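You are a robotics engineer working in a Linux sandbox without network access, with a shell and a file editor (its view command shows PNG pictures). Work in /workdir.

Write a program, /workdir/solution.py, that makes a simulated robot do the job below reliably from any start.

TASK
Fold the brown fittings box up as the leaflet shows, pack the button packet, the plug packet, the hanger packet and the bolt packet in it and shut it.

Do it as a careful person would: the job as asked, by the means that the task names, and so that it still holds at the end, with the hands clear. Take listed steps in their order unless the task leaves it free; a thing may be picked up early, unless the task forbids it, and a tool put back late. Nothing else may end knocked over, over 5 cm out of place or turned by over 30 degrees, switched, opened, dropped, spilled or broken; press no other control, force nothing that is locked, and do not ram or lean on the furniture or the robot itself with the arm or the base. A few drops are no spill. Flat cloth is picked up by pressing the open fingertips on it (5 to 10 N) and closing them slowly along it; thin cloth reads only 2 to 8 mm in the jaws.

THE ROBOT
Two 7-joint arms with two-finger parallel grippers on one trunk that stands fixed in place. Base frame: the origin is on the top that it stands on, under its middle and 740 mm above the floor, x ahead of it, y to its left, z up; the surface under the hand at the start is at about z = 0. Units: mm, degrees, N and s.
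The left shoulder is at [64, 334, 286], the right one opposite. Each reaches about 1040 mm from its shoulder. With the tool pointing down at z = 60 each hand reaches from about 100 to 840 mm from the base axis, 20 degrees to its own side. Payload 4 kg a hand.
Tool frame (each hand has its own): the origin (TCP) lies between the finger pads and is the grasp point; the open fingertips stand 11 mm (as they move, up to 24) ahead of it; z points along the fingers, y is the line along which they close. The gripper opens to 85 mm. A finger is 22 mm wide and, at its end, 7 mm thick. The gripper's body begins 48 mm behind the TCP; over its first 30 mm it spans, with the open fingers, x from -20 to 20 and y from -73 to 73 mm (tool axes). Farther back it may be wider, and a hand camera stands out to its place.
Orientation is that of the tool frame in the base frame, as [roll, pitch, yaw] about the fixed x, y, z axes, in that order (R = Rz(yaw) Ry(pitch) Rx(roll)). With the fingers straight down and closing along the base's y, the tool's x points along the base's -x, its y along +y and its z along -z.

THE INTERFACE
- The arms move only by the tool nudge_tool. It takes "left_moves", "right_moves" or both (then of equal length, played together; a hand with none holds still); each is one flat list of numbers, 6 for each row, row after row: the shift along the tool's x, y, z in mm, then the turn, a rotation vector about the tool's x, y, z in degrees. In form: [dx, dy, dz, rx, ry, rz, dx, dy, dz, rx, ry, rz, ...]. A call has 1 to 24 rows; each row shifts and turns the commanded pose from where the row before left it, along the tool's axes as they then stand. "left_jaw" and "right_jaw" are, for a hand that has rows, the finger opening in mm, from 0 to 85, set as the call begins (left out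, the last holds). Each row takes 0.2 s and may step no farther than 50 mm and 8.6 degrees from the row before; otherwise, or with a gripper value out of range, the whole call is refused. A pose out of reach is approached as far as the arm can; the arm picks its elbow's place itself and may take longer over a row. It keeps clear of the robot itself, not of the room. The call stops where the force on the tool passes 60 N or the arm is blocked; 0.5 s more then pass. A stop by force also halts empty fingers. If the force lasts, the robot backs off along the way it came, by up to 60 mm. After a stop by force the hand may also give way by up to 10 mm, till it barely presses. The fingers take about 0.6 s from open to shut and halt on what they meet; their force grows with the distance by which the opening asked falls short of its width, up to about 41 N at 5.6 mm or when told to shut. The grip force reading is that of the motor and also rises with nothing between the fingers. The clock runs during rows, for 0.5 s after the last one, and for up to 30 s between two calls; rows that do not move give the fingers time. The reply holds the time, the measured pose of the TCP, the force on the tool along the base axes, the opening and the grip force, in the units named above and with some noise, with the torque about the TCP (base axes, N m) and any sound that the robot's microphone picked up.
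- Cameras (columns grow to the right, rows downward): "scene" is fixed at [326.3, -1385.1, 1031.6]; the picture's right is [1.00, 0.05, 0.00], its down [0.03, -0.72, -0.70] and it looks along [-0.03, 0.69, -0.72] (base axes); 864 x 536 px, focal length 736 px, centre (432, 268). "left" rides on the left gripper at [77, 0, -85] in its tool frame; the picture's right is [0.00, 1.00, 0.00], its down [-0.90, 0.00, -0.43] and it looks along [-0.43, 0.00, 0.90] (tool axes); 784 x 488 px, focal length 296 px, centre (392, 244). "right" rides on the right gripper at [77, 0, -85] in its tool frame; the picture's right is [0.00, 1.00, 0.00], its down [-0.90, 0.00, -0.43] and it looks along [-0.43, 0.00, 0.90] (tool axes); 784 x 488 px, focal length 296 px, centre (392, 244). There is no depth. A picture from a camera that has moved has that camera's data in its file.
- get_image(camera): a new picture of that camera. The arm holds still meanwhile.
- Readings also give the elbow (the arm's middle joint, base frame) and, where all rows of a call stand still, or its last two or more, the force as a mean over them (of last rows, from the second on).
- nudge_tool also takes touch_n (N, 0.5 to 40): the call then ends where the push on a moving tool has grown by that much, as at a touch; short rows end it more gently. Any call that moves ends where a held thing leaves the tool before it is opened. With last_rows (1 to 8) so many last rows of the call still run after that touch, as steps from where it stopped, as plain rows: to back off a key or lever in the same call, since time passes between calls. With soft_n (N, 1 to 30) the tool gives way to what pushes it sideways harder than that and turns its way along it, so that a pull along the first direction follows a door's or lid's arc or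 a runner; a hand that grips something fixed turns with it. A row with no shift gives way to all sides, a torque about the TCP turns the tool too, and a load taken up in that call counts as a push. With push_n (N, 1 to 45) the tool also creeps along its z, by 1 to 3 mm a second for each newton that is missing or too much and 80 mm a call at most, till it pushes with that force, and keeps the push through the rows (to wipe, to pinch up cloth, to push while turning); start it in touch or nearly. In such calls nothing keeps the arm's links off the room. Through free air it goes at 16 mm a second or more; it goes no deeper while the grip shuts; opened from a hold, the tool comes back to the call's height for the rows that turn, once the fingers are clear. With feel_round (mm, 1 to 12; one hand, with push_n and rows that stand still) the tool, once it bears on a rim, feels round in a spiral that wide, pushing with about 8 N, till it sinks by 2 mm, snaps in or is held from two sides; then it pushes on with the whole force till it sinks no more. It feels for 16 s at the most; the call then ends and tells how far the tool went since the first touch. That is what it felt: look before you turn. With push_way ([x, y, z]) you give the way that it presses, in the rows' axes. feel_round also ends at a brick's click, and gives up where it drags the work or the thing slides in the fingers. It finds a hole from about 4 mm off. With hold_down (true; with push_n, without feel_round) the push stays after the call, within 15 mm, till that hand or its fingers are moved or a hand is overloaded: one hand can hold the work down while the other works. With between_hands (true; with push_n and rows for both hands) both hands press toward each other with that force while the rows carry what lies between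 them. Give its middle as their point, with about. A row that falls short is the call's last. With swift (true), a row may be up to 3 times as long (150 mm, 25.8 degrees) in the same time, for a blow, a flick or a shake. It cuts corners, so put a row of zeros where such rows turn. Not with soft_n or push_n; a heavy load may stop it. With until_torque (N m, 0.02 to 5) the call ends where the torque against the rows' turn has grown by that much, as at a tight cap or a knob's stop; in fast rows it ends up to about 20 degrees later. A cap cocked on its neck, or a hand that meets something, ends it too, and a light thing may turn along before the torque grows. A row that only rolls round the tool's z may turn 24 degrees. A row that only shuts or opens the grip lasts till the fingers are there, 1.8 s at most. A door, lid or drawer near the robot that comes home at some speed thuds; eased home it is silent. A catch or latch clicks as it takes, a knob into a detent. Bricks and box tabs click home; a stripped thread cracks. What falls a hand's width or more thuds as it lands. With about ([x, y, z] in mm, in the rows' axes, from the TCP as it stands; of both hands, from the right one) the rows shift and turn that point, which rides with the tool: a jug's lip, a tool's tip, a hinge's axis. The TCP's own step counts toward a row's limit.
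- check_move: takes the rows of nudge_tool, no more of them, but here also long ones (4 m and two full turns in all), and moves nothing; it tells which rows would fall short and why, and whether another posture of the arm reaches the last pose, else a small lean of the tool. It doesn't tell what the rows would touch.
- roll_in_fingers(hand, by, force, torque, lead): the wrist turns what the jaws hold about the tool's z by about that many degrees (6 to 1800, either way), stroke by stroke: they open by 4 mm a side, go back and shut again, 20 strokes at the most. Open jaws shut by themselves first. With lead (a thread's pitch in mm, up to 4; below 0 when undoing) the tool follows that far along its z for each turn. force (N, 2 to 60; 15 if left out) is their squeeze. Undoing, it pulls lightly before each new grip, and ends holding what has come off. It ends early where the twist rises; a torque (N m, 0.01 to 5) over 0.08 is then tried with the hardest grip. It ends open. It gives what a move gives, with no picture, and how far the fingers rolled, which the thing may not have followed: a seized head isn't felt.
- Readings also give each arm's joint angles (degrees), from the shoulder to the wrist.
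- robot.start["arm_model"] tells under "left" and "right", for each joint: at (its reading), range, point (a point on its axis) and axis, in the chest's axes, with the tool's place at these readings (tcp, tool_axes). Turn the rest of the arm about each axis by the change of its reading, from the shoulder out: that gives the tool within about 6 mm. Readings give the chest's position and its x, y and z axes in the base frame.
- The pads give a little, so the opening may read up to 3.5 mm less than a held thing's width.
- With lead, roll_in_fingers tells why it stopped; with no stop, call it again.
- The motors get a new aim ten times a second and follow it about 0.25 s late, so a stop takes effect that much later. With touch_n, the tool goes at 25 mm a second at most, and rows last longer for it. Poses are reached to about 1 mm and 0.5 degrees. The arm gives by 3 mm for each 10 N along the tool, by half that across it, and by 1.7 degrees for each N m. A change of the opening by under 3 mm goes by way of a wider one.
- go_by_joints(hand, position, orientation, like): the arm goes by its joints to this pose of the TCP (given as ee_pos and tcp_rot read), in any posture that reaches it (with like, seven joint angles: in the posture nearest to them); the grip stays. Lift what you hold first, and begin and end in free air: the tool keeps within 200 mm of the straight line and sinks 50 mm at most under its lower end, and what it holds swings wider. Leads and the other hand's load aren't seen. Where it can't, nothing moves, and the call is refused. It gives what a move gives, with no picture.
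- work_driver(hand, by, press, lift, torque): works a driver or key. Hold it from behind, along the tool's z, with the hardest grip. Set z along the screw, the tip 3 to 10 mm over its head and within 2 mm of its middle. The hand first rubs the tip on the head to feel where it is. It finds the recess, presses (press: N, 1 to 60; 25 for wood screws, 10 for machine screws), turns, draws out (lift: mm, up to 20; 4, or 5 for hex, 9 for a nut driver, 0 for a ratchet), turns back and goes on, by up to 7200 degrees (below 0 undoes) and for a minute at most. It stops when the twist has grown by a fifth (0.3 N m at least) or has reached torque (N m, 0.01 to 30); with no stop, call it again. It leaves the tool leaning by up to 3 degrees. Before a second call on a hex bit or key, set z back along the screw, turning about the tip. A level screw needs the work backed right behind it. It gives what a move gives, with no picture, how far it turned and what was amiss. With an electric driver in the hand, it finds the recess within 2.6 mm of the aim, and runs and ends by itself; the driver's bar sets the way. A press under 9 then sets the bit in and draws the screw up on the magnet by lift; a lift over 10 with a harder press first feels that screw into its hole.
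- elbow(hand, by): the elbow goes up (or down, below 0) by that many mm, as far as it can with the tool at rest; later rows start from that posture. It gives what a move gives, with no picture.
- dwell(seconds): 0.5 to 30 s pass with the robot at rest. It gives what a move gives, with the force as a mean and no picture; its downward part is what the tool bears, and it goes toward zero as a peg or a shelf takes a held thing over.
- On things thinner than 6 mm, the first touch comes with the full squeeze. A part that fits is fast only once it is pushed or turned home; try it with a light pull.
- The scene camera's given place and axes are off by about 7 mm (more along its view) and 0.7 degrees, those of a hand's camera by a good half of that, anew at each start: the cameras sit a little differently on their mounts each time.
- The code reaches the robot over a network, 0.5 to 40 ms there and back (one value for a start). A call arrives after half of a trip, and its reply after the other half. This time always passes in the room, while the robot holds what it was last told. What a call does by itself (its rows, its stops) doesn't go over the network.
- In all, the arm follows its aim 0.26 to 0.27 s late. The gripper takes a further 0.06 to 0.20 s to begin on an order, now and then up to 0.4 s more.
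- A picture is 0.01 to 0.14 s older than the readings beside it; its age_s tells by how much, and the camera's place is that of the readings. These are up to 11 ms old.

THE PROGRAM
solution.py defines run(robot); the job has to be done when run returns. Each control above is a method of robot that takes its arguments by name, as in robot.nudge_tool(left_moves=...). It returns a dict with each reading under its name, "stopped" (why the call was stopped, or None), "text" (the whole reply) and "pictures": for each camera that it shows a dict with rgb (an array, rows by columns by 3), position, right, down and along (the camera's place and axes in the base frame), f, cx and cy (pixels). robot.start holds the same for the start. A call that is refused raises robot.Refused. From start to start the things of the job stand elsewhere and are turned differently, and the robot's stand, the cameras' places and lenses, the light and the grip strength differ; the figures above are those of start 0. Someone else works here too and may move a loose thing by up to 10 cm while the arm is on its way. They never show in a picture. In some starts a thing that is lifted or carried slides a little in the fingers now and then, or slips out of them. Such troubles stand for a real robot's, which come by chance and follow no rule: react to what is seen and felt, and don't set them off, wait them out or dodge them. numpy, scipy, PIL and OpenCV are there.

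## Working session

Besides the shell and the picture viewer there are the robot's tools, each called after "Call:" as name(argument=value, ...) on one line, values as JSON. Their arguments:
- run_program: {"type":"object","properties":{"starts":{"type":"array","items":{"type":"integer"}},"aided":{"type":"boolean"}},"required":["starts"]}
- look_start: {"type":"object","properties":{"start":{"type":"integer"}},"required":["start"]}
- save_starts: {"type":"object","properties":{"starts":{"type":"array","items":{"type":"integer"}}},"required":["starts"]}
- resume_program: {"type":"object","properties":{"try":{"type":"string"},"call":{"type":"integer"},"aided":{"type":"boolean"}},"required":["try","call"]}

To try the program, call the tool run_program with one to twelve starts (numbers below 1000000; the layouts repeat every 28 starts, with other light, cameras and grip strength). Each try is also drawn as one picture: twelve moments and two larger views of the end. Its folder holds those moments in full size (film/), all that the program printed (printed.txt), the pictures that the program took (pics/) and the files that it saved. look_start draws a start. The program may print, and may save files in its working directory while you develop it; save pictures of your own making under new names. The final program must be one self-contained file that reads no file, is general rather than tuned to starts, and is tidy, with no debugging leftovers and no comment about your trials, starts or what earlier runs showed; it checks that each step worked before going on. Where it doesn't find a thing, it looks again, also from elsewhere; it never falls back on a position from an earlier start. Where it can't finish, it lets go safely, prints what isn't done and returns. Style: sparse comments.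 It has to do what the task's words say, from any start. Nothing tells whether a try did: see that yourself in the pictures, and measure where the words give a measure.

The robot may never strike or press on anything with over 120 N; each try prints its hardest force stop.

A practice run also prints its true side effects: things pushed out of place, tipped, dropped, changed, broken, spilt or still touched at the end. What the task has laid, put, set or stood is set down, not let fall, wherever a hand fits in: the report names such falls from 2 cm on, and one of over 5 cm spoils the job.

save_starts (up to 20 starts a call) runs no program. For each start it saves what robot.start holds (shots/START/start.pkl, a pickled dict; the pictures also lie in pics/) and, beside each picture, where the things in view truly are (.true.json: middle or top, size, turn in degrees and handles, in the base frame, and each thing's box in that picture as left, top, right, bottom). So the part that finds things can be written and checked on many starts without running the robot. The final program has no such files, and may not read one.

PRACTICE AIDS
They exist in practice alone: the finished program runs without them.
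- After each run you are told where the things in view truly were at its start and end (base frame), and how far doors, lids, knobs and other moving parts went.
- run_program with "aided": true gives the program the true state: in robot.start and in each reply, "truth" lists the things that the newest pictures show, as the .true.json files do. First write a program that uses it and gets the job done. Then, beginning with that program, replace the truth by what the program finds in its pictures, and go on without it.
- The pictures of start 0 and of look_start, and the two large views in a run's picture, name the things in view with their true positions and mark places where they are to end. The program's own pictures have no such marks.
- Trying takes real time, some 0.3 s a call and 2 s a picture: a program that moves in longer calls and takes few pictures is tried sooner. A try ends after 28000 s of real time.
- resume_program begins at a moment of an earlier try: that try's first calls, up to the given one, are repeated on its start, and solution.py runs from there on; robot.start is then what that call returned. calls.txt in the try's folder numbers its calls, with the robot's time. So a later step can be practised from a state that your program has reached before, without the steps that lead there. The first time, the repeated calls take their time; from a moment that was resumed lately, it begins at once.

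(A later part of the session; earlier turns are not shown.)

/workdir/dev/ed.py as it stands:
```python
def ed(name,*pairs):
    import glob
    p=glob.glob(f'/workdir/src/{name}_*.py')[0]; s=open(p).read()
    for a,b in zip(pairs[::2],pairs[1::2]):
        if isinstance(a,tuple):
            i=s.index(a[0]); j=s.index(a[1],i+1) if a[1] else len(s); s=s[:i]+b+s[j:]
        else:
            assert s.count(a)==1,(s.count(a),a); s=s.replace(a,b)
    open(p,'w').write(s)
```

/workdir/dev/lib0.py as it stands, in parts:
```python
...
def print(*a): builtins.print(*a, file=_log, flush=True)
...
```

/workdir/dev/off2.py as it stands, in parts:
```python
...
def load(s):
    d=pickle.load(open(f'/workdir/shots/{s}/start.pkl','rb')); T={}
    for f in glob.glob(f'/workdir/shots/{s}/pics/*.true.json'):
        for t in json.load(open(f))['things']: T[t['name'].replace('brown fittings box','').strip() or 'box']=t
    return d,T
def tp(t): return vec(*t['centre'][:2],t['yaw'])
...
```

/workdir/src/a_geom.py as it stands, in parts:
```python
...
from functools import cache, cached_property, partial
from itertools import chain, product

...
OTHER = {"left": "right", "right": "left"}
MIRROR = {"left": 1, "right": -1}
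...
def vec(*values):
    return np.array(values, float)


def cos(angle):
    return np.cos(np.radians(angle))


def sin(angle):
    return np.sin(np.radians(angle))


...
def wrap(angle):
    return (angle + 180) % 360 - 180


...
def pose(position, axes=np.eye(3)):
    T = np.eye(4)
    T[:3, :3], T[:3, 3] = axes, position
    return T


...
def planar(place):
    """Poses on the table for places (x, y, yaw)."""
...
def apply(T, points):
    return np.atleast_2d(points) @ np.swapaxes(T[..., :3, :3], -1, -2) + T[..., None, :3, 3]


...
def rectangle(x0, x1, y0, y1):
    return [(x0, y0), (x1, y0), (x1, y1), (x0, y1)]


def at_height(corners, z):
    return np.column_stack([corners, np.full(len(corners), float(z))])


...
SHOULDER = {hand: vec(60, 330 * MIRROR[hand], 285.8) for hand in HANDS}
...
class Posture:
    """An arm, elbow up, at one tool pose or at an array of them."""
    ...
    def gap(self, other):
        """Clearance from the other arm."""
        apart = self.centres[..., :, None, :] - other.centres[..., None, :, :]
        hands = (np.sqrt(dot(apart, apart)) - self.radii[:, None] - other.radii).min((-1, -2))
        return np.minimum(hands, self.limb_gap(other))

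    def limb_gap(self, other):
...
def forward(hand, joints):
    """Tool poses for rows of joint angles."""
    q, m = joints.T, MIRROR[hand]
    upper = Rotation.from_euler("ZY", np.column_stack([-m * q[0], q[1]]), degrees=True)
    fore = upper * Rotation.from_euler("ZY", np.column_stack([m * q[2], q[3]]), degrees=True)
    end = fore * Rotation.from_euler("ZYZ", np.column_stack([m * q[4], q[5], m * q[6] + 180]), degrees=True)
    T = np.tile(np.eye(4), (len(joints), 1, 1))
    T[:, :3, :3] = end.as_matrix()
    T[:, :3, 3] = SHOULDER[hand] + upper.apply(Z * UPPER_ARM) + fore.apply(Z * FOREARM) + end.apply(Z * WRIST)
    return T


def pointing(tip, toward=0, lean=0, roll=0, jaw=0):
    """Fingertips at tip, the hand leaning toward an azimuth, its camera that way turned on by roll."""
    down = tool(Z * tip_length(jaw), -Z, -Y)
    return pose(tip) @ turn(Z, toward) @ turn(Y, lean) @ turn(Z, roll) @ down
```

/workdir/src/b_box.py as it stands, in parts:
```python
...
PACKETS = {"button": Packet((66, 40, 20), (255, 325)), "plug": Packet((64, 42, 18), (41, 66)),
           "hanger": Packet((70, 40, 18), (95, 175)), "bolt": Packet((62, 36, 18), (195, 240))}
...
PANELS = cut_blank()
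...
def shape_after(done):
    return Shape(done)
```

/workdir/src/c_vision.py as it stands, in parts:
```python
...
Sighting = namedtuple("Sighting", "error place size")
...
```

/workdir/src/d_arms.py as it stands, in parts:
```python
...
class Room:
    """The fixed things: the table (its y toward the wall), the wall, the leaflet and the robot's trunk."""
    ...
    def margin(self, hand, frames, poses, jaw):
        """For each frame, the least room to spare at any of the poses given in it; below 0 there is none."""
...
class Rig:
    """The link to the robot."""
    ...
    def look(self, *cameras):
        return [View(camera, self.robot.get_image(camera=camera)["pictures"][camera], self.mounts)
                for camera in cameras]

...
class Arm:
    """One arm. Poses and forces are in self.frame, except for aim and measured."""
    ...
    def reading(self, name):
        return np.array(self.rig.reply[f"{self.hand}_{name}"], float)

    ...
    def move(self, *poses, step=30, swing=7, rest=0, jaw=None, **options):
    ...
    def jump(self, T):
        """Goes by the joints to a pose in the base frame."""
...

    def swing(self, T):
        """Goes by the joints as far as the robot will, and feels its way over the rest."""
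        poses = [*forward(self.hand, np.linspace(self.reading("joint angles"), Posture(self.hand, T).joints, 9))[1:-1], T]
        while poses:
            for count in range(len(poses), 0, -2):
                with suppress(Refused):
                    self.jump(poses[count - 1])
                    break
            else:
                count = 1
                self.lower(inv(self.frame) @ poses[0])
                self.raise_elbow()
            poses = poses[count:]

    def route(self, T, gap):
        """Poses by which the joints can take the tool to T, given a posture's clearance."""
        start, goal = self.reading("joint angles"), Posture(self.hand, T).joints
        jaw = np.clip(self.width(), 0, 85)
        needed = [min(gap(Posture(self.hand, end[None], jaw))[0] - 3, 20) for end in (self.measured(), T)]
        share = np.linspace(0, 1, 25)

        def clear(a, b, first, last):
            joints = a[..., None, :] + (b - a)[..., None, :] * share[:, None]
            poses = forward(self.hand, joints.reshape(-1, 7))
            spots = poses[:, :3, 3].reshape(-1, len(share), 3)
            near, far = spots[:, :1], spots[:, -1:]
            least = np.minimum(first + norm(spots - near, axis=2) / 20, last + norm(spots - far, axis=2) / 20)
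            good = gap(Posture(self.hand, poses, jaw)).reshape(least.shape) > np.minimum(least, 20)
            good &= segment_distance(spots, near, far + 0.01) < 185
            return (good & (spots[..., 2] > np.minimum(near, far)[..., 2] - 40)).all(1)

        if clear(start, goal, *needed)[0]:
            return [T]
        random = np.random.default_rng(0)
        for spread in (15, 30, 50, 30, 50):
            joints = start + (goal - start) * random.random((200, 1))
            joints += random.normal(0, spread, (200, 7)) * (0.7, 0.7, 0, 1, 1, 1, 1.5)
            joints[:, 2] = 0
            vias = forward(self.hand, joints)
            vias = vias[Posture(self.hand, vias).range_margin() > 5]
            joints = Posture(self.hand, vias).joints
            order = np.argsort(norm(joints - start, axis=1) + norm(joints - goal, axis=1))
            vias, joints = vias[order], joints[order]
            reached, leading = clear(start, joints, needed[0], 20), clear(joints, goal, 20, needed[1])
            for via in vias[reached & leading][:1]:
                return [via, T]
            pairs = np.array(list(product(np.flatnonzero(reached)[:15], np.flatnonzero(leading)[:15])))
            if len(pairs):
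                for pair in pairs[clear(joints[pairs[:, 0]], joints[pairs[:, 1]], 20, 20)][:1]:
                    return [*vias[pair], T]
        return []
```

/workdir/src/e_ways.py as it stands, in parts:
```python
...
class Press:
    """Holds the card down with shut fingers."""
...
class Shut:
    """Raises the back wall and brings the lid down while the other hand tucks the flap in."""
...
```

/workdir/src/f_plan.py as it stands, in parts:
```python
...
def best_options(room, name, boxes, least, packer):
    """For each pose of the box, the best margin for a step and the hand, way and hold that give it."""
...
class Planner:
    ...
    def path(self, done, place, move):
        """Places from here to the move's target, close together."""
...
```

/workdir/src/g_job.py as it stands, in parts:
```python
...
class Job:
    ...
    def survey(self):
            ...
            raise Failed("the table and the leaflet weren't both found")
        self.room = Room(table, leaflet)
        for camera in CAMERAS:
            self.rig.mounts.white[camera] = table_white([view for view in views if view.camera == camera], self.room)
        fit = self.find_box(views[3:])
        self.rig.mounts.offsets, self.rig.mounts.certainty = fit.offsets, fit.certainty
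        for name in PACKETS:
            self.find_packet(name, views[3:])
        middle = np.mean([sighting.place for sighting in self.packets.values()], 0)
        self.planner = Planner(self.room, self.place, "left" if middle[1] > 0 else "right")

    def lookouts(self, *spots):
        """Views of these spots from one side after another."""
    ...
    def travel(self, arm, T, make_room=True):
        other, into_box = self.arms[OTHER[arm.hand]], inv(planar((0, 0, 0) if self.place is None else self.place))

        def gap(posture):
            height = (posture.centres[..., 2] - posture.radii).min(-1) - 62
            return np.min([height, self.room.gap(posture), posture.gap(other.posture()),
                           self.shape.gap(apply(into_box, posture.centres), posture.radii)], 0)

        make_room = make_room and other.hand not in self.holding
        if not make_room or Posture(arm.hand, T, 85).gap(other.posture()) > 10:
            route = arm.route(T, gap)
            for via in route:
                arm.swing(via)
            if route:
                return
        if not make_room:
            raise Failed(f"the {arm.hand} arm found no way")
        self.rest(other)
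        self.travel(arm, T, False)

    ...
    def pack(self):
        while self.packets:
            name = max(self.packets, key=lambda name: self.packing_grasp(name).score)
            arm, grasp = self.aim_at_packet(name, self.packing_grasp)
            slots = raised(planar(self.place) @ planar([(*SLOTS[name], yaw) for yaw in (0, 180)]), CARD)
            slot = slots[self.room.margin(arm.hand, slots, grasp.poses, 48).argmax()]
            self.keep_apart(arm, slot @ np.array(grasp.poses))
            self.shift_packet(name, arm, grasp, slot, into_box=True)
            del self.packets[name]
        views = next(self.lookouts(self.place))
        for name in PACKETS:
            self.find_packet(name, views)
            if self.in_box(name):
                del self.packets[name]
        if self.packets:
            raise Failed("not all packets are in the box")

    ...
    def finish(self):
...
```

```bash
cd /workdir && grep -v '^packet' runs/054_start12/log.txt | cut -c1-190 | tail -36; echo; grep -v '^packet' runs/054_start1/log.txt | cut -c1-190 | tail -22; grep -h '^park' runs/054_start{2,3,15,23}/log.txt
```

```text
  drag | tip -17 -307 6 e 0 1 -0 F 2 4 9 w 0.0 box [-13 -158 -3.4]
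dragged right 16 [100 -80 0.0] [337 -476 56]
find_box (([336 -475 53] 0.55 0.79) ([336 -475 53] 0.55 0.79)) doubt 0.55 share 0.79 pic14 ERR [-1.1 1.9 0.4]
== (side -1) call 71 t 178.4 cpu 32
check_box [1.3 -1.5 -0.2] doubt 0.51 share 0.67 pic16 ERR [-1.5 0.0 0.1]
  hold | tip 13 39 7 e 0 0 0 F 9 10 27 w 0.0 box [-4.5 -7.0 -0.1]
check_box [3.4 -12 0.2] doubt 0.54 share 0.62 pic19 ERR [-0.8 0.1 0.3]
  pry -0.06 8 | tip -117 -25 2 e -5 0 0 F -11 0 -0 w 42.0 box [0.6 -1.5 -0.3]
  lifted | tip -95 -23 40 e 0 2 1 F -0 0 -1 w 39.9 ls=7 box [0.6 -1.5 0.4]
  pry 0.24 8 | tip -117 -24 2 e -5 1 -0 F -9 2 1 w 42.1 box [0.3 -2.9 0.6]
  pry 0.24 10.0 | tip -116 -26 2 e -6 -1 -0 F -12 1 1 w 42.6 box [0.3 -2.9 0.6]
  lifted | tip -95 -26 39 e -1 -0 -0 F -6 -0 0 w 40.8 ls=55 box [0.3 -2.9 0.6]
  bent | tip -40 -25 31 e -0 0 1 F -2 1 2 w 40.3 ls=133 box [0.9 -3.7 0.6]
== (side 1) call 105 t 246.8 cpu 32
check_box [0.7 -1.6 0.8] doubt 0.88 share 0.47 pic23 ERR [-1.2 1.4 -0.0]
  hold | tip -29 36 5 e 0 0 0 F 7 9 27 w 0.0 ls=77 box [-7.0 -12 -0.2]
check_box [6.0 -19 0.3] doubt 0.62 share 0.62 pic26 ERR [-0.5 0.7 0.3]
FAILED the box isn't where it was call 118 t 269.4 cpu 33 check_box < approach < fold < follow
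find_box (([345 -504 54] 0.60 0.66) ([345 -504 54] 0.60 0.66)) doubt 0.60 share 0.66 pic29 ERR [-0.4 1.3 0.4]
park bolt right 22.0 [220 40 180] 39.7
  picked bolt | tip -1 0 5 e -1 0 -1 F -0 1 -0 w 36.0 box [-215 256 54]
  put bolt | tip 0 1 5 e 0 0 0 F 1 -1 0 w 36.0 box [-126 544 -126]
park button right 22.0 [300 140 180] 43.1
  picked button | tip 1 -0 5 e 1 -0 1 F 1 -1 -0 w 39.5 box [-272 157 54]
REFUSED go_by_joints it found no way there; nothing moved
STOP 157 stopped (right hand): the force on the tool passed its limit at 60 N (the readings are from after the stop); the commanded pose is now the measured on
  put button | tip 1 -0 5 e 0 0 0 F -0 0 1 w 39.5 box [-272 157 54]
FAILED stopped (right hand): the force on the tool passed its limit at 60 N (the readings are from after the stop); the commanded pose is now the measured one call 163 t 357.4 cpu 37 jump < 
find_box (([343 -504 54] 0.62 0.56) ([343 -504 54] 0.62 0.56)) doubt 0.62 share 0.56 pic39 ERR [-1.1 2.3 0.3]
park button right 22.0 [300 140 180] 47.2
  picked button | tip 0 -0 4 e 0 -0 -1 F -0 -1 1 w 39.6 box [-272 157 54]
REFUSED go_by_joints it found no way there; nothing moved
STOP 180 stopped (right hand): the force on the tool passed its limit at 60 N (the readings are from after the stop); the commanded pose is now the measured on
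  put button | tip 1 0 4 e 0 0 0 F 0 -1 1 w 39.6 box [-272 157 54]
FAILED stopped (right hand): the force on the tool passed its limit at 60 N (the readings are from after the stop); the commanded pose is now the measured one call 186 t 391.7 cpu 40 jump < 
END t 391.7 cpu 40

  drag | tip 47 -151 6 e -0 1 -0 F -1 3 8 w 0.3 box [37 -107 1.2]
dragged right 16 [100 -40 0.0] [360 -468 51]
find_box (([341 -457 52] 0.53 0.90) ([341 -457 52] 0.53 0.90)) doubt 0.53 share 0.90 pic15 ERR [0.1 0.8 0.3]
  drag | tip 4 -151 3 e 0 0 -0 F 1 3 7 w 0.3 box [2.6 -27 -0.3]
dragged right 0 [18 -11 0.0] [360 -468 52]
find_box (([359 -469 53] 0.54 0.89) ([359 -469 53] 0.54 0.89)) doubt 0.54 share 0.89 pic17 ERR [-0.2 0.9 0.5]
== (side 1) call 98 t 255.4 cpu 38
check_box [-0.5 0.4 -0.0] doubt 0.63 share 0.86 pic19 ERR [-0.2 1.5 0.5]
  hold | tip -28 38 5 e 0 0 0 F 6 9 28 w 0.0 box [-7.5 -11 -0.5]
check_box [5.6 -19 0.1] doubt 0.51 share 0.81 pic22 ERR [-0.1 0.9 0.5]
FAILED the box isn't where it was call 112 t 282.7 cpu 38 check_box < approach < fold < follow
find_box (([361 -482 53] 0.47 0.85) ([361 -482 53] 0.47 0.85)) doubt 0.47 share 0.85 pic25 ERR [-0.8 0.3 0.5]
park bolt right 22.0 [-40 160 120] 45.9
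  picked bolt | tip -1 -0 5 e -1 -0 -1 F -1 -0 1 w 36.0 box [-318 58 52]
  put bolt | tip 1 0 5 e 0 0 0 F 0 1 1 w 36.0 box [-318 58 52]
FAILED the right arm found no way call 152 t 341.9 cpu 43 travel < travel < shift_packet < park
find_box (([361 -483 53] 0.57 0.81) ([361 -483 53] 0.57 0.81)) doubt 0.57 share 0.81 pic44 ERR [-1.2 -0.0 0.3]
park bolt right 22.0 [-40 160 120] 45.9
  picked bolt | tip -1 -1 5 e -1 -0 -0 F 0 -1 -0 w 35.8 box [-319 58 52]
  put bolt | tip 0 -0 5 e 0 0 0 F 1 -1 0 w 35.8 box [-319 58 52]
FAILED the right arm found no way call 171 t 366.4 cpu 48 travel < travel < shift_packet < park
END t 366.4 cpu 48
park bolt right 22.0 [-240 220 60] 7.4
park plug right 22.0 [300 200 0.0] -5.8
park plug right 22.0 [300 200 0.0] -5.8
park plug right 22.0 [300 200 0.0] -5.8
park hanger right 22.0 [-220 140 60] 20.6
park button right 22.0 [-220 240 0.0] 0.46
park bolt right 19.2 [-120 120 0.0] -3.8
park bolt right 19.2 [-120 120 0.0] -3.8
park bolt right 19.2 [-120 120 0.0] -3.8
park bolt left 22.0 [540 -100 240] 20.5
park hanger right 22.0 [560 -200 120] -1.15
park hanger right 22.0 [560 -180 240] 0.46
park button left 22.0 [420 80 240] -10.1
park button left 22.0 [420 80 240] -10.1
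park bolt left 22.0 [420 -220 0.0] 34.8
park hanger left 22.0 [280 0.0 180] 18.2
park plug left 22.0 [320 -120 240] 15.7
park button left 22.0 [360 -300 0.0] 6.3
park button left 22.0 [360 -300 0.0] 6.3
park button left 22.0 [360 -300 0.0] 6.3
```

```bash
cd /workdir && cat dev/off2.py | cut -c1-200; cat dev/plan.py | cut -c1-200; sed -n '148,160p' runs/054_start12/calls.txt | tr '\n' ';'; ls runs/054_start12/film; sed -n '14,36p' runs/054_start2/log.txt | cut -c1-150 | uniq -c
```

```text
import glob,json,pickle,time,sys
for _f in sorted(glob.glob('/workdir/src/[a-y]_*.py')): exec(compile(open(_f).read(),_f,'exec'))
np.set_printoptions(precision=1,suppress=True,linewidth=200)
def load(s):
    d=pickle.load(open(f'/workdir/shots/{s}/start.pkl','rb')); T={}
    for f in glob.glob(f'/workdir/shots/{s}/pics/*.true.json'):
        for t in json.load(open(f))['things']: T[t['name'].replace('brown fittings box','').strip() or 'box']=t
    return d,T
def tp(t): return vec(*t['centre'][:2],t['yaw'])
def loadview(path,m):
    p=json.load(open(path[:-4]+'.json')); p['rgb']=cv2.imread(path)[:,:,::-1].copy(); return View(path[:-4].split('_')[-1],p,m)
def survey(s):
    m=Mounts(); return [loadview(f,m) for f in sorted(glob.glob(f'/workdir/runs/05[13]_start{s}/pics/*.png'))[3:-1]]
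S12=[0,1,2,3,9,10,12,16,20,22,23,27]
def note(*a,**k): pass
exec(open('/workdir/dev/off2.py').read())
import resource
def short(n): return n if isinstance(n,str) else n[0][0]+''.join('+' if k>0 else '-' for k in n[1:])
for s in map(int,sys.argv[1:]):
    d,T=load(s); t=time.time(); room=Room(*pickle.load(open(f'/workdir/dev/room{s}.pkl','rb'))); t1=time.time()
    P=Planner(room,tp(T['box']),'left' if np.mean([t['centre'][1] for n,t in T.items() if 'packet' in n])>0 else 'right'); t2=time.time()
    n=[(short(k),int(np.isfinite(P.step_cost(k)).sum())) for k in sum(PHASES,[])]; t3=time.time()
    P.cost_to_finish(frozenset()); t4=time.time()
    print(s,'places',len(P.places),' '.join(f'{a}:{b}' for a,b in n))
    try:
        out=[]
        for done,place,a in P.plan(frozenset(),tp(T['box']),False):
            if isinstance(a,Move): out.append(f"[{(a.hand or 'drag')[0]}{len(P.path(done,place,a))-1}>{a.target[0]:.0f},{a.target[1]:.0f},{wrap(a.target[2]):.0f}]")
            else:
                m,c=best_options(room,a,planar([place]),0,P.packer); out.append(f"{short(a)}{c[0][0][0] if c[0] else 'X'}{m[0]:.0f}")
        print('  ',tp(T['box']),' '.join(out))
    except Failed as e: print('  FAIL',e)
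    print('   times',np.diff([t,t1,t2,t3,t4,time.time()]),'MB',resource.getrusage(0).ru_maxrss//1000,flush=True)
148 328.9 s nudge_tool;149 328.9 s get_image;150 330.0 s go_by_joints;151 331.0 s nudge_tool;152 334.3 s nudge_tool;153 336.0 s nudge_tool;154 337.8 s nudge_tool;155 338.5 s go_by_joints;156 340.8 s go_by_joints;157 343.1 s go_by_joints;158 345.7 s go_by_joints;159 349.1 s go_by_joints;160 353.6 s nudge_tool;00_0s.png
01_25s.png
02_41s.png
03_91s.png
04_120s.png
05_154s.png
06_193s.png
07_224s.png
08_268s.png
09_278s.png
10_349s.png
11_392s.png
      8 REFUSED go_by_joints it found no way there; nothing moved
      1 SHORT 33 row 1
      1   elbow 8.5 [100 45 -22 73 16 66 -66]
      2 REFUSED go_by_joints it found no way there; nothing moved
      1 SHORT 35 row 1
      1   elbow 16.5 [101 49 -28 67 22 69 -70]
      1 REFUSED go_by_joints it found no way there; nothing moved
      1 SHORT 37 row 1
      1   elbow 31.6 [100 55 -40 62 33 74 -76]
      1 REFUSED go_by_joints it found no way there; nothing moved
      1 SHORT 39 row 1
      1   elbow 46.9 [100 60 -50 56 42 79 -81]
      1   put bolt | tip -0 -0 6 e 0 0 0 F -0 2 0 w 36.1 box [-84 -598 92]
      1 packet plug (0.91 [279 189 0.0] (64 42 18))
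      1 park plug right 22.0 [300 200 0.0] -5.8
```

View /workdir/runs/054_start12/film.png

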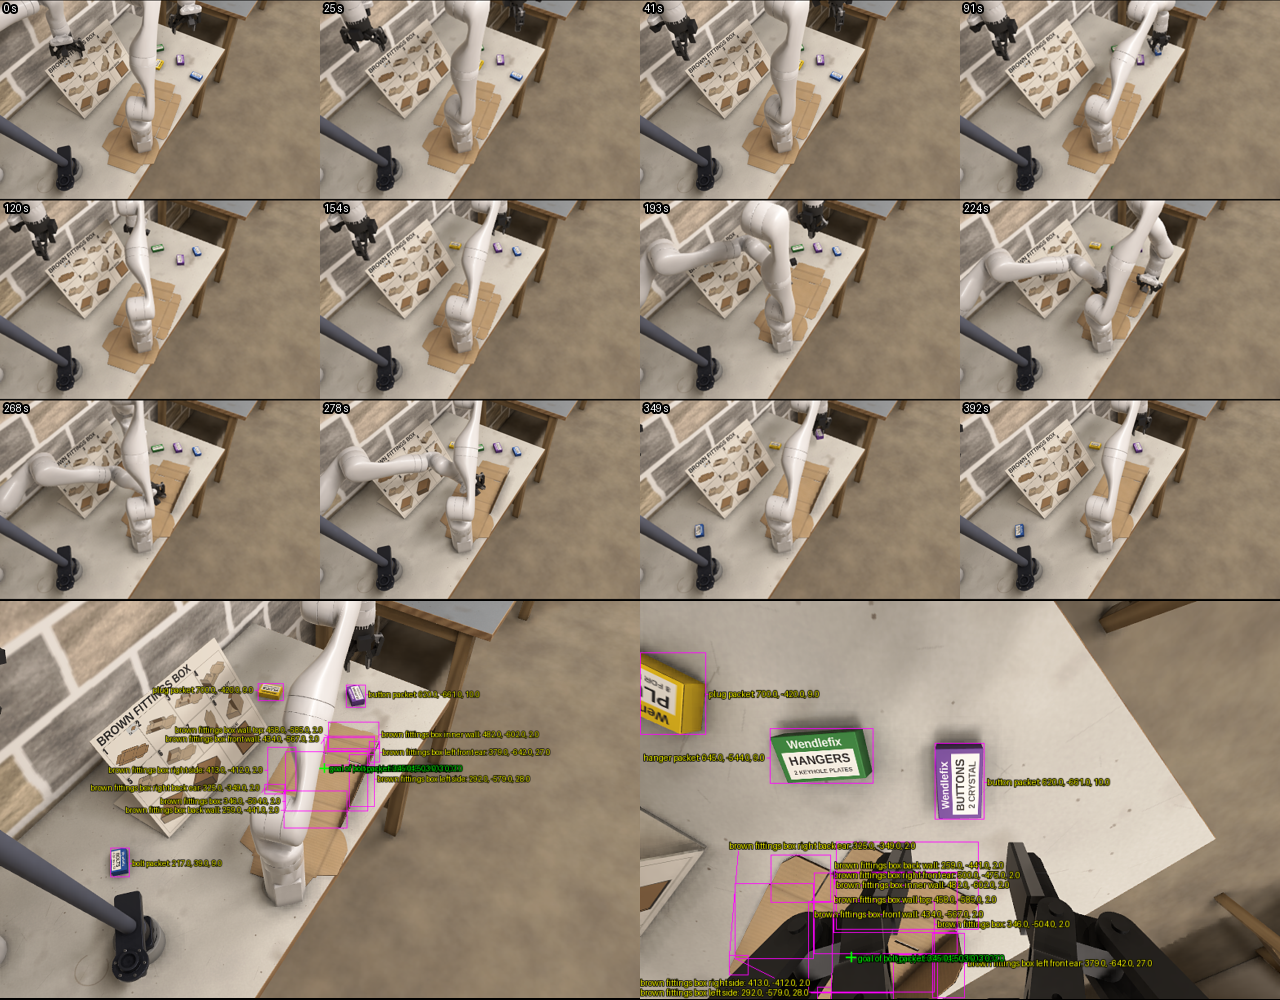

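```bash
cd /workdir && cat > dev/rooms.py <<'EOF'
# collects room + things per layout from run logs
import glob,re,pickle,numpy as np,os
for d in sorted(glob.glob('/workdir/runs/*_start*')):
    try: L=open(d+'/log.txt').read()
    except: continue
    m=re.findall(r'^room \S+ \[(.*?)\] \S+ \[(.*?)\]',L,re.M)
    s=int(d.split('start')[1].split('_')[0])%28
    if m and not os.path.exists(f'/workdir/dev/room{s}.pkl'): pickle.dump(tuple(np.array(list(map(float,x.split()))) for x in m[-1]),open(f'/workdir/dev/room{s}.pkl','wb')); print(s,m[-1])
EOF
python3 dev/rooms.py; cat > /tmp/a.py <<'EOF'
exec(open('/workdir/dev/off2.py').read())
def restpose(room,hand):
    turns = np.arange(100, -61, -20) * MIRROR[hand]
    turns = np.r_[turns[:4], vec(130, 160) * MIRROR[hand], turns[4:]]
    poses = np.array([pointing(SHOULDER[hand] + vec(290 * cos(a), 290 * sin(a), 120), a) for a in turns])
    m=room.margin(hand, poses, [np.eye(4)], 85); k=np.minimum(m,12).argmax(); print(turns,m); return poses[k]
for s,hand,spot in ((0,'right',(300,140)),(12,'right',(300,140)),(23,'left',(360,-300))):
    room=Room(*pickle.load(open(f'/workdir/dev/room{s}.pkl','rb'))); print(room.table,room.leaflet)
    R=Posture(OTHER[hand],restpose(room,OTHER[hand]),85); print(R.T[:3,3],R.joints,R.elbow)
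    for roll in (0,180):
        P=Posture(hand,pointing((*spot,111),roll),40); print(P.gap(R),P.limb_gap(R),room.gap(Posture(hand,P.T[None],40)),P.joints,P.elbow)
EOF
python3 /tmp/a.py; sed -n '16,34p' runs/054_start23/log.txt | cut -c1-150 | uniq -c; sed -n '66,80p' runs/054_start23/calls.txt | tr '\n' ';'; ls runs/054_start23/film runs/054_start0/film
```

```text
15 ('287 207 -90', '475 219 -80')
24 ('280 200 -90', '408 152 -87')
[ 343. -227.  -45.] [ 494.6 -169.9  -45. ]
[100.  80.  60.  40. 130. 160.  20.   0. -20. -40. -60.] [-217.9 -157.1 -136.9 -138.3 -248.6 -236.8 -126.5  -80.9   -6.8   50.6   50.6]
[282.2 143.6 430. ] [40.  -3.1 -0.  86.9  0.  96.1 -0. ] [ 42.8 344.5 706. ]
-31.7788633074451 -24.49818711561454 [33.1] [ 62.9  38.7   0.   83.9  -0.   57.4 -62.9] [179.6 -95.7 614.2]
-31.7788633074451 -24.49818711561454 [63.8] [ 62.9  38.7   0.   83.9  -0.   57.4 117.1] [179.6 -95.7 614.2]
[ 343. -227.  -45.] [ 468.6 -173.3  -48. ]
[100.  80.  60.  40. 130. 160.  20.   0. -20. -40. -60.] [-217.9 -157.1 -136.9 -138.3 -248.6 -236.8 -126.5  -80.9   -6.8   50.6   50.6]
[282.2 143.6 430. ] [40.  -3.1 -0.  86.9  0.  96.1 -0. ] [ 42.8 344.5 706. ]
-31.7788633074451 -24.49818711561454 [33.1] [ 62.9  38.7   0.   83.9  -0.   57.4 -62.9] [179.6 -95.7 614.2]
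-31.7788633074451 -24.49818711561454 [60.8] [ 62.9  38.7   0.   83.9  -0.   57.4 117.1] [179.6 -95.7 614.2]
[280. 200. -90.] [452. 124. -93.]
[-100.  -80.  -60.  -40. -130. -160.  -20.    0.   20.   40.   60.] [-185.  -185.  -164.4 -111.  -141.5 -159.   -31.1   50.6   50.6   50.6   50.6]
[ 350. -330.  430.] [ 0.  -3.1 -0.  86.9 -0.  96.1  0. ] [  37.5 -330.   706. ]
-48.91100968042967 31.168969228237245 [155.2] [ 64.5  65.8   0.   26.7   0.   87.5 -64.5] [225.  -16.5 458.4]
-48.91100968042967 31.168969228237245 [125.1] [ 64.5  65.8   0.   26.7   0.   87.5 115.5] [225.  -16.5 458.4]
      1 packet plug (0.81 [188 -61 123] (64 42 18))
      1 park plug left 22.0 [320 -120 240] 15.7
      1   picked plug | tip 0 -0 5 e 0 -0 0 F -0 -1 0 w 40.9 box [239 -37 -132]
      1   put plug | tip -1 0 5 e 0 0 0 F -0 0 1 w 40.9 box [-126 -341 111]
      1 packet button (1.21 [250 -211 18] (66 40 20))
      1 park button left 22.0 [360 -300 0.0] 6.3
      1   picked button | tip -1 2 5 e -1 2 0 F 2 2 1 w 39.3 box [-39 403 -27]
      9 REFUSED go_by_joints it found no way there; nothing moved
      1 SHORT 77 row 1 (row 1: the arm would meet the other arm; short by 3.0 mm and 1.0 degrees)
      1   put button | tip -0 -1 5 e 0 0 0 F -0 1 1 w 39.3 box [-39 403 -27]
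      1 FAILED left hand out of reach, approached as far as the arm can call 82 t 220.8 cpu 38 play < move < lower < swing
66 195.5 s nudge_tool;67 195.5 s get_image;68 196.4 s go_by_joints;69 197.3 s nudge_tool;70 200.6 s nudge_tool;71 202.3 s nudge_tool;72 204.0 s nudge_tool;73 204.7 s go_by_joints;74 206.8 s go_by_joints;75 207.9 s go_by_joints;76 208.8 s nudge_tool;77 209.6 s nudge_tool;78 211.8 s go_by_joints;79 216.3 s nudge_tool;80 217.7 s nudge_tool;runs/054_start0/film:
00_0s.png
01_20s.png
02_36s.png
03_72s.png
04_89s.png
05_107s.png
06_147s.png
07_177s.png
08_211s.png
09_234s.png
10_265s.png
11_308s.png

runs/054_start23/film:
00_0s.png
01_28s.png
02_43s.png
03_54s.png
04_108s.png
05_129s.png
06_148s.png
07_182s.png
08_216s.png
09_235s.png
10_252s.png
11_282s.png
```

```bash
cd /workdir && cat > dev/fake.py <<'EOF'
# kinematic dry run of the job logic: fake.py S..   (env DRAW=1 -> pics/v.png, PRE=code)
exec(open('/workdir/dev/off2.py').read())
import os,traceback
def short(n): return n[:2] if isinstance(n,str) else n[0][0]+''.join('+' if k>0 else '-' for k in n[1:])
OUT=[]; TR=[]; rng=np.random.default_rng(int(os.environ.get('SEED',0)))
def note(*a,job=None,**k):
    if a[0]=='==':
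        if isinstance(a[1],tuple) and isinstance(a[1][1],np.ndarray): t=a[1][1]; OUT.append(f"[{(a[1][0] or 'drag')[0]}>{t[0]:.0f},{t[1]:.0f},{wrap(t[2]):.0f}]")
        else:
            m,c=best_options(job.room,a[1],planar([job.place]),0,job.planner.packer); OUT.append(f"{short(a[1])}{c[0][0][0].upper() if c[0] else 'X'}{m[0]:.0f}"); TR.append(('box',job.done,job.place))
    if a[0]=='park': OUT.append(f"P({a[1][:2]} {a[2][0]} {a[4][0]:.0f},{a[4][1]:.0f} {a[5]:.0f})"); TR.append(('park',J.packets[a[1]].place,a[4]))
    if a[0]=='FAILED':
        OUT.append(f"!!{a[1]} ({'<'.join(f.name for f in traceback.extract_tb(a[1].__traceback__)[::-1][:5])})!!")
        if sum(o.startswith('!!') for o in OUT)>1: raise SystemExit
class Bot: start={'stopped':None,'pictures':{}}; Refused=KeyError
def _init(s,rig,hand): s.rig,s.hand,s.frame=rig,hand,np.eye(4); s.jaw=s.ordered_jaw=85; s.idle=np.zeros(3); s.w=0; s.aim=pointing(SHOULDER[hand]*(1,1,0)+vec(235,-120,420))
Arm.__init__=_init; Arm.measured=lambda s:s.aim; Arm.width=lambda s:max(s.jaw,s.w)
Arm.reading=lambda s,n:Posture(s.hand,s.aim).joints if n=='joint angles' else Posture(s.hand,s.aim).elbow if n=='elbow' else np.zeros(3)
Rig.call=lambda s,c,**k:CNT.append(c); Rig.look=lambda s,*c:[]
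Arm.land=lambda s,T,**k:(s.move(T),0)[1]
for c in (Fold,Ear,LiftFront,RollFront,LiftBack): c.perform=lambda s,arm:arm.move(s.poses[-1 if isinstance(s,(RollFront,LiftBack)) else 0])
Shut.perform=lambda s,arm,o,h:arm.move(s.poses[4])
for c in (Press,Pinch): c.perform=lambda s,arm:arm.move(s.poses[1],jaw=0)
Press.drag=lambda s,arm,shift:arm.move(pose(shift)@s.poses[0])
shows_card=lambda *a:False
Job.check_box=lambda s,*c:[]
def _fb(s,v):
    s.place=s.place+rng.normal(0,1,3)
Job.find_box=_fb; Job.find_packet=lambda *a,**k:None; Job.in_box=lambda s,n:True; Job.check_packed=lambda s:None
_sp=Job.shift_packet
def sp(s,name,arm,grasp,*a,**k):
    arm.w=grasp.width
    try: _sp(s,name,arm,grasp,*a,**k)
    finally: arm.w=0
Job.shift_packet=sp
exec(os.environ.get('PRE',''))
ims=[]
for s in map(int,sys.argv[1:]):
    d,T=load(s); t=time.time(); OUT.clear(); TR.clear(); CNT=[]
    def survey(j):
        j.room=Room(*(p+rng.normal(0,1,3)*(2,2,.3) for p in pickle.load(open(f'/workdir/dev/room{s}.pkl','rb')))); j.place=tp(T['box'])
        j.packets={n:Sighting(1,tp(T[n+' packet']),PACKETS[n].size) for n in PACKETS if n+' packet' in T}; j.make_planner(); TR.extend(('pk',p.place) for p in j.packets.values())
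    Job.survey=survey; J=Job(Bot())
    try: J.finish()
    except SystemExit: pass
    print(s,tp(T['box']),' '.join(OUT),f'| jumps {CNT.count("go_by_joints")} {time.time()-t:.0f}s',flush=True)
    im=np.full((300,470,3),90,np.uint8); W=inv(planar(J.room.table)); px=lambda P:np.int32(apply(W,P)[:,:2]*(1,-1)/3+(235,135))
    poly=lambda place,c,col,f=0:(cv2.fillPoly(im,[px(apply(planar(place),at_height(c,0)))],col) if f else cv2.polylines(im,[px(apply(planar(place),at_height(c,0)))],True,col))
    poly(J.room.table,rectangle(-650,650,-360,360),(235,)*3,1); poly(J.room.leaflet,rectangle(-210,210,-96,96),(150,200,200),1)
    for k,e in enumerate([('box',frozenset(),tp(T['box']))]+TR):
        if e[0]=='box':
            col=(0,0,0) if k==0 else (255-17*len(e[1]),80,17*len(e[1])); poly(e[2],cv2.convexHull(np.float32(shape_after(e[1]).shadow[:,:2]))[:,0],col); poly(e[2],PANELS['base'].corners,col)
        if e[0]=='pk': poly(e[1],rectangle(-33,33,-20,20),(0,160,0),1)
        if e[0]=='park': poly(e[2],rectangle(-33,33,-20,20),(0,160,255),1); cv2.line(im,*map(tuple,px(np.array(e[1:])*(1,1,0)).tolist()),(0,160,255))
    for c in ((60,330,0),(60,-330,0),(0,0,0)): cv2.circle(im,tuple(px(vec(*c))[0].tolist()),16,(60,60,60),-1)
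    cv2.putText(im,str(s),(3,295),0,.6,(255,255,255),2); cv2.putText(im,'L',tuple((px(vec(60,330,0))[0]+(-5,5)).tolist()),0,.5,(255,255,255),1); cv2.imwrite(f'/tmp/fk{s}.png',im)
    for f in vars(Planner).values(): getattr(f,'cache_clear',lambda:0)()
EOF
cat > fk <<'EOF'
#!/bin/bash
# fk S.. : dry runs, two at a time, and a montage in pics/v.png
export OMP_NUM_THREADS=1 OPENBLAS_NUM_THREADS=1
echo "$@" | xargs -n $(( ($#+1)/2 )) -P2 python3 /workdir/dev/fake.py | sort -n
python3 - "$@" <<'E'
import sys,cv2,numpy as np
I=[cv2.imread(f'/tmp/fk{s}.png') for s in sys.argv[1:13]]; I+=[I[0]*0]*(-len(I)%3)
cv2.imwrite('/workdir/pics/v.png',np.vstack([np.hstack(I[k:k+3]) for k in range(0,len(I),3)]))
E
EOF
chmod +x fk; cat > /tmp/e.py <<'EOF'
exec(open('/workdir/dev/ed.py').read())
ed('d',('    def swing(self','    def route('),'',
'''        """Poses by which the joints can take''','''        """Lists of poses by which the joints can take''',
'def route(self','def routes(self','return [T]','yield [T]','return [via, T]','yield [via, T]','return [*vias[pair], T]\n        return []','yield [*vias[pair], T]')
ed('a','chain, product','chain, islice, product')
ed('g',('            route = arm.route(T, gap)','        if not make_room:\n'),'''            for refused in range(5):
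                route = next(islice(arm.routes(T, gap), refused, None), None)
                if route is None:
                    break
                with suppress(Refused):
                    for via in route:
                        arm.jump(via)
                    return
                note("refused", arm.hand, len(route), arm.reading("joint angles"), Posture(arm.hand, via).joints, other.reading("joint angles"))
''',
'''        middle = np.mean([sighting.place''','''        self.make_planner()

    def make_planner(self):
        middle = np.mean([sighting.place''',
'''        views = next(self.lookouts(self.place))
''','''        self.check_packed()

    def check_packed(self):
        views = next(self.lookouts(self.place))
''')
EOF
python3 /tmp/e.py; time ./fk 0 1 2 3 9 10 12 15 16 22 23 24
```

```text
0 [ 217. -437.   53.] P(bo r 620,-640 41) P(ha r 700,-460 34) P(pl r 240,40 42) P(bu r 280,160 41) [d>357,-477,53] s+R18 s-R21 e+-R19 e--R21 e++L15 [r>277,-357,-147] !!the wall isn't between the fingers (check<carry<follow<finish)!! [r>277,-357,-147] !!the wall isn't between the fingers (check<carry<follow<finish)!! | jumps 33 28s
Trying again: the right arm found no way
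Trying again: the right arm found no way
Trying again: the right arm found no way
Trying again: the right arm found no way
Trying again: the wall isn't between the fingers
Trying again: the wall isn't between the fingers
Trying again: the wall isn't between the fingers
Trying again: the wall isn't between the fingers
Trying again: the wall isn't between the fingers
Trying again: the wall isn't between the fingers
Trying again: the wall isn't between the fingers
Trying again: the wall isn't between the fingers
Trying again: there is no free spot for the bolt packet
Trying again: there is no free spot for the bolt packet
Trying again: there is no free spot for the hanger packet
Trying again: there is no free spot for the hanger packet
Trying again: there is no free spot for the plug packet
Trying again: there is no free spot for the plug packet
Trying again: there is no free spot for the plug packet
Trying again: there is no free spot for the plug packet
Trying again: there is no free spot for the plug packet
Trying again: there is no free spot for the plug packet
Trying again: there is no room for the remaining steps
Trying again: there is no room for the remaining steps
1 [ 261. -428.   51.] P(bo r 660,-500 41) P(ha r 620,-680 36) P(pl r 700,-380 41) P(bu r 640,-260 40) [d>361,-468,51] s+R18 s-R21 e+-R21 e--R21 e++L18 [r>281,-388,-149] !!the wall isn't between the fingers (check<carry<follow<finish)!! e-+R12 [r>301,-368,-139] !!the wall isn't between the fingers (check<carry<follow<finish)!! | jumps 30 23s
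2 [ 236. -152.  152.] P(bo r -240,220 7) P(pl r -100,120 -9) !!there is no free spot for the plug packet (park<clear_way<follow<finish)!! P(pl r -100,120 -9) !!there is no free spot for the plug packet (park<clear_way<follow<finish)!! | jumps 11 32s
3 [ 154. -134. -175.] !!the right arm found no way (travel<travel<hover<aim_at_packet<park)!! !!the right arm found no way (travel<travel<hover<aim_at_packet<park)!! | jumps 4 31s
9 [ 48. 144.  -3.] P(bo l 380,40 -13) !!there is no free spot for the bolt packet (park<clear_way<follow<finish)!! P(bo l 380,40 -13) !!there is no free spot for the bolt packet (park<clear_way<follow<finish)!! | jumps 2 23s
10 [ 221. -134. -158.] P(bo r -240,160 21) P(ha r -160,120 4) P(pl r -80,100 -7) !!there is no free spot for the plug packet (park<clear_way<follow<finish)!! P(pl r -80,100 -7) !!there is no free spot for the plug packet (park<clear_way<follow<finish)!! | jumps 12 28s
12 [ 239. -396.   56.] P(bo r 220,60 43) P(ha r 720,-380 27) P(pl r 120,140 43) P(bu r 260,180 41) [d>279,-416,56] s+L13 s-R16 e+-R17 e--R22 e++L22 [r>339,-456,-144] !!the wall isn't between the fingers (check<carry<follow<finish)!! [r>319,-476,-134] !!the wall isn't between the fingers (check<carry<follow<finish)!! | jumps 40 27s
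15 [ 81. 162.   4.] P(bo l 540,-100 12) P(ha r 420,80 -12) !!there is no free spot for the hanger packet (park<clear_way<follow<finish)!! P(ha r 420,80 -12) !!there is no free spot for the hanger packet (park<clear_way<follow<finish)!! | jumps 9 28s
16 [ 247. -395.   58.] P(bo r 720,-340 36) P(ha r 180,100 40) P(pl r 280,180 39) P(bu r -240,-60 45) !!the right arm found no way (travel<travel<shift_packet<sp<park)!! P(bu r -240,-60 45) !!the right arm found no way (travel<travel<shift_packet<sp<park)!! | jumps 22 28s
22 [  59. -159. -177.] P(bo r -240,60 45) P(ha r -260,180 22) P(bu r -160,120 5) P(pl r -300,0 -0) !!there is no free spot for the plug packet (park<clear_way<follow<finish)!! P(pl r -300,0 -0) !!there is no free spot for the plug packet (park<clear_way<follow<finish)!! | jumps 18 25s
23 [ 88. 160.  -9.] P(bo l 420,-200 37) P(pl l 260,-40 23) P(bu l 320,-120 15) P(ha l 360,-280 7) [d>268,520,-9] s+L21 [l>288,480,-69] !!the wall isn't between the fingers (check<carry<follow<finish)!! [l>288,480,-69] !!the wall isn't between the fingers (check<carry<follow<finish)!! | jumps 25 25s
24 [ 69. 176.   1.] !!there is no room for the remaining steps (plan<finish)!! !!there is no room for the remaining steps (plan<finish)!! | jumps 0 19s
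real	2m45.457s
user	5m14.181s
sys	0m1.593s
```

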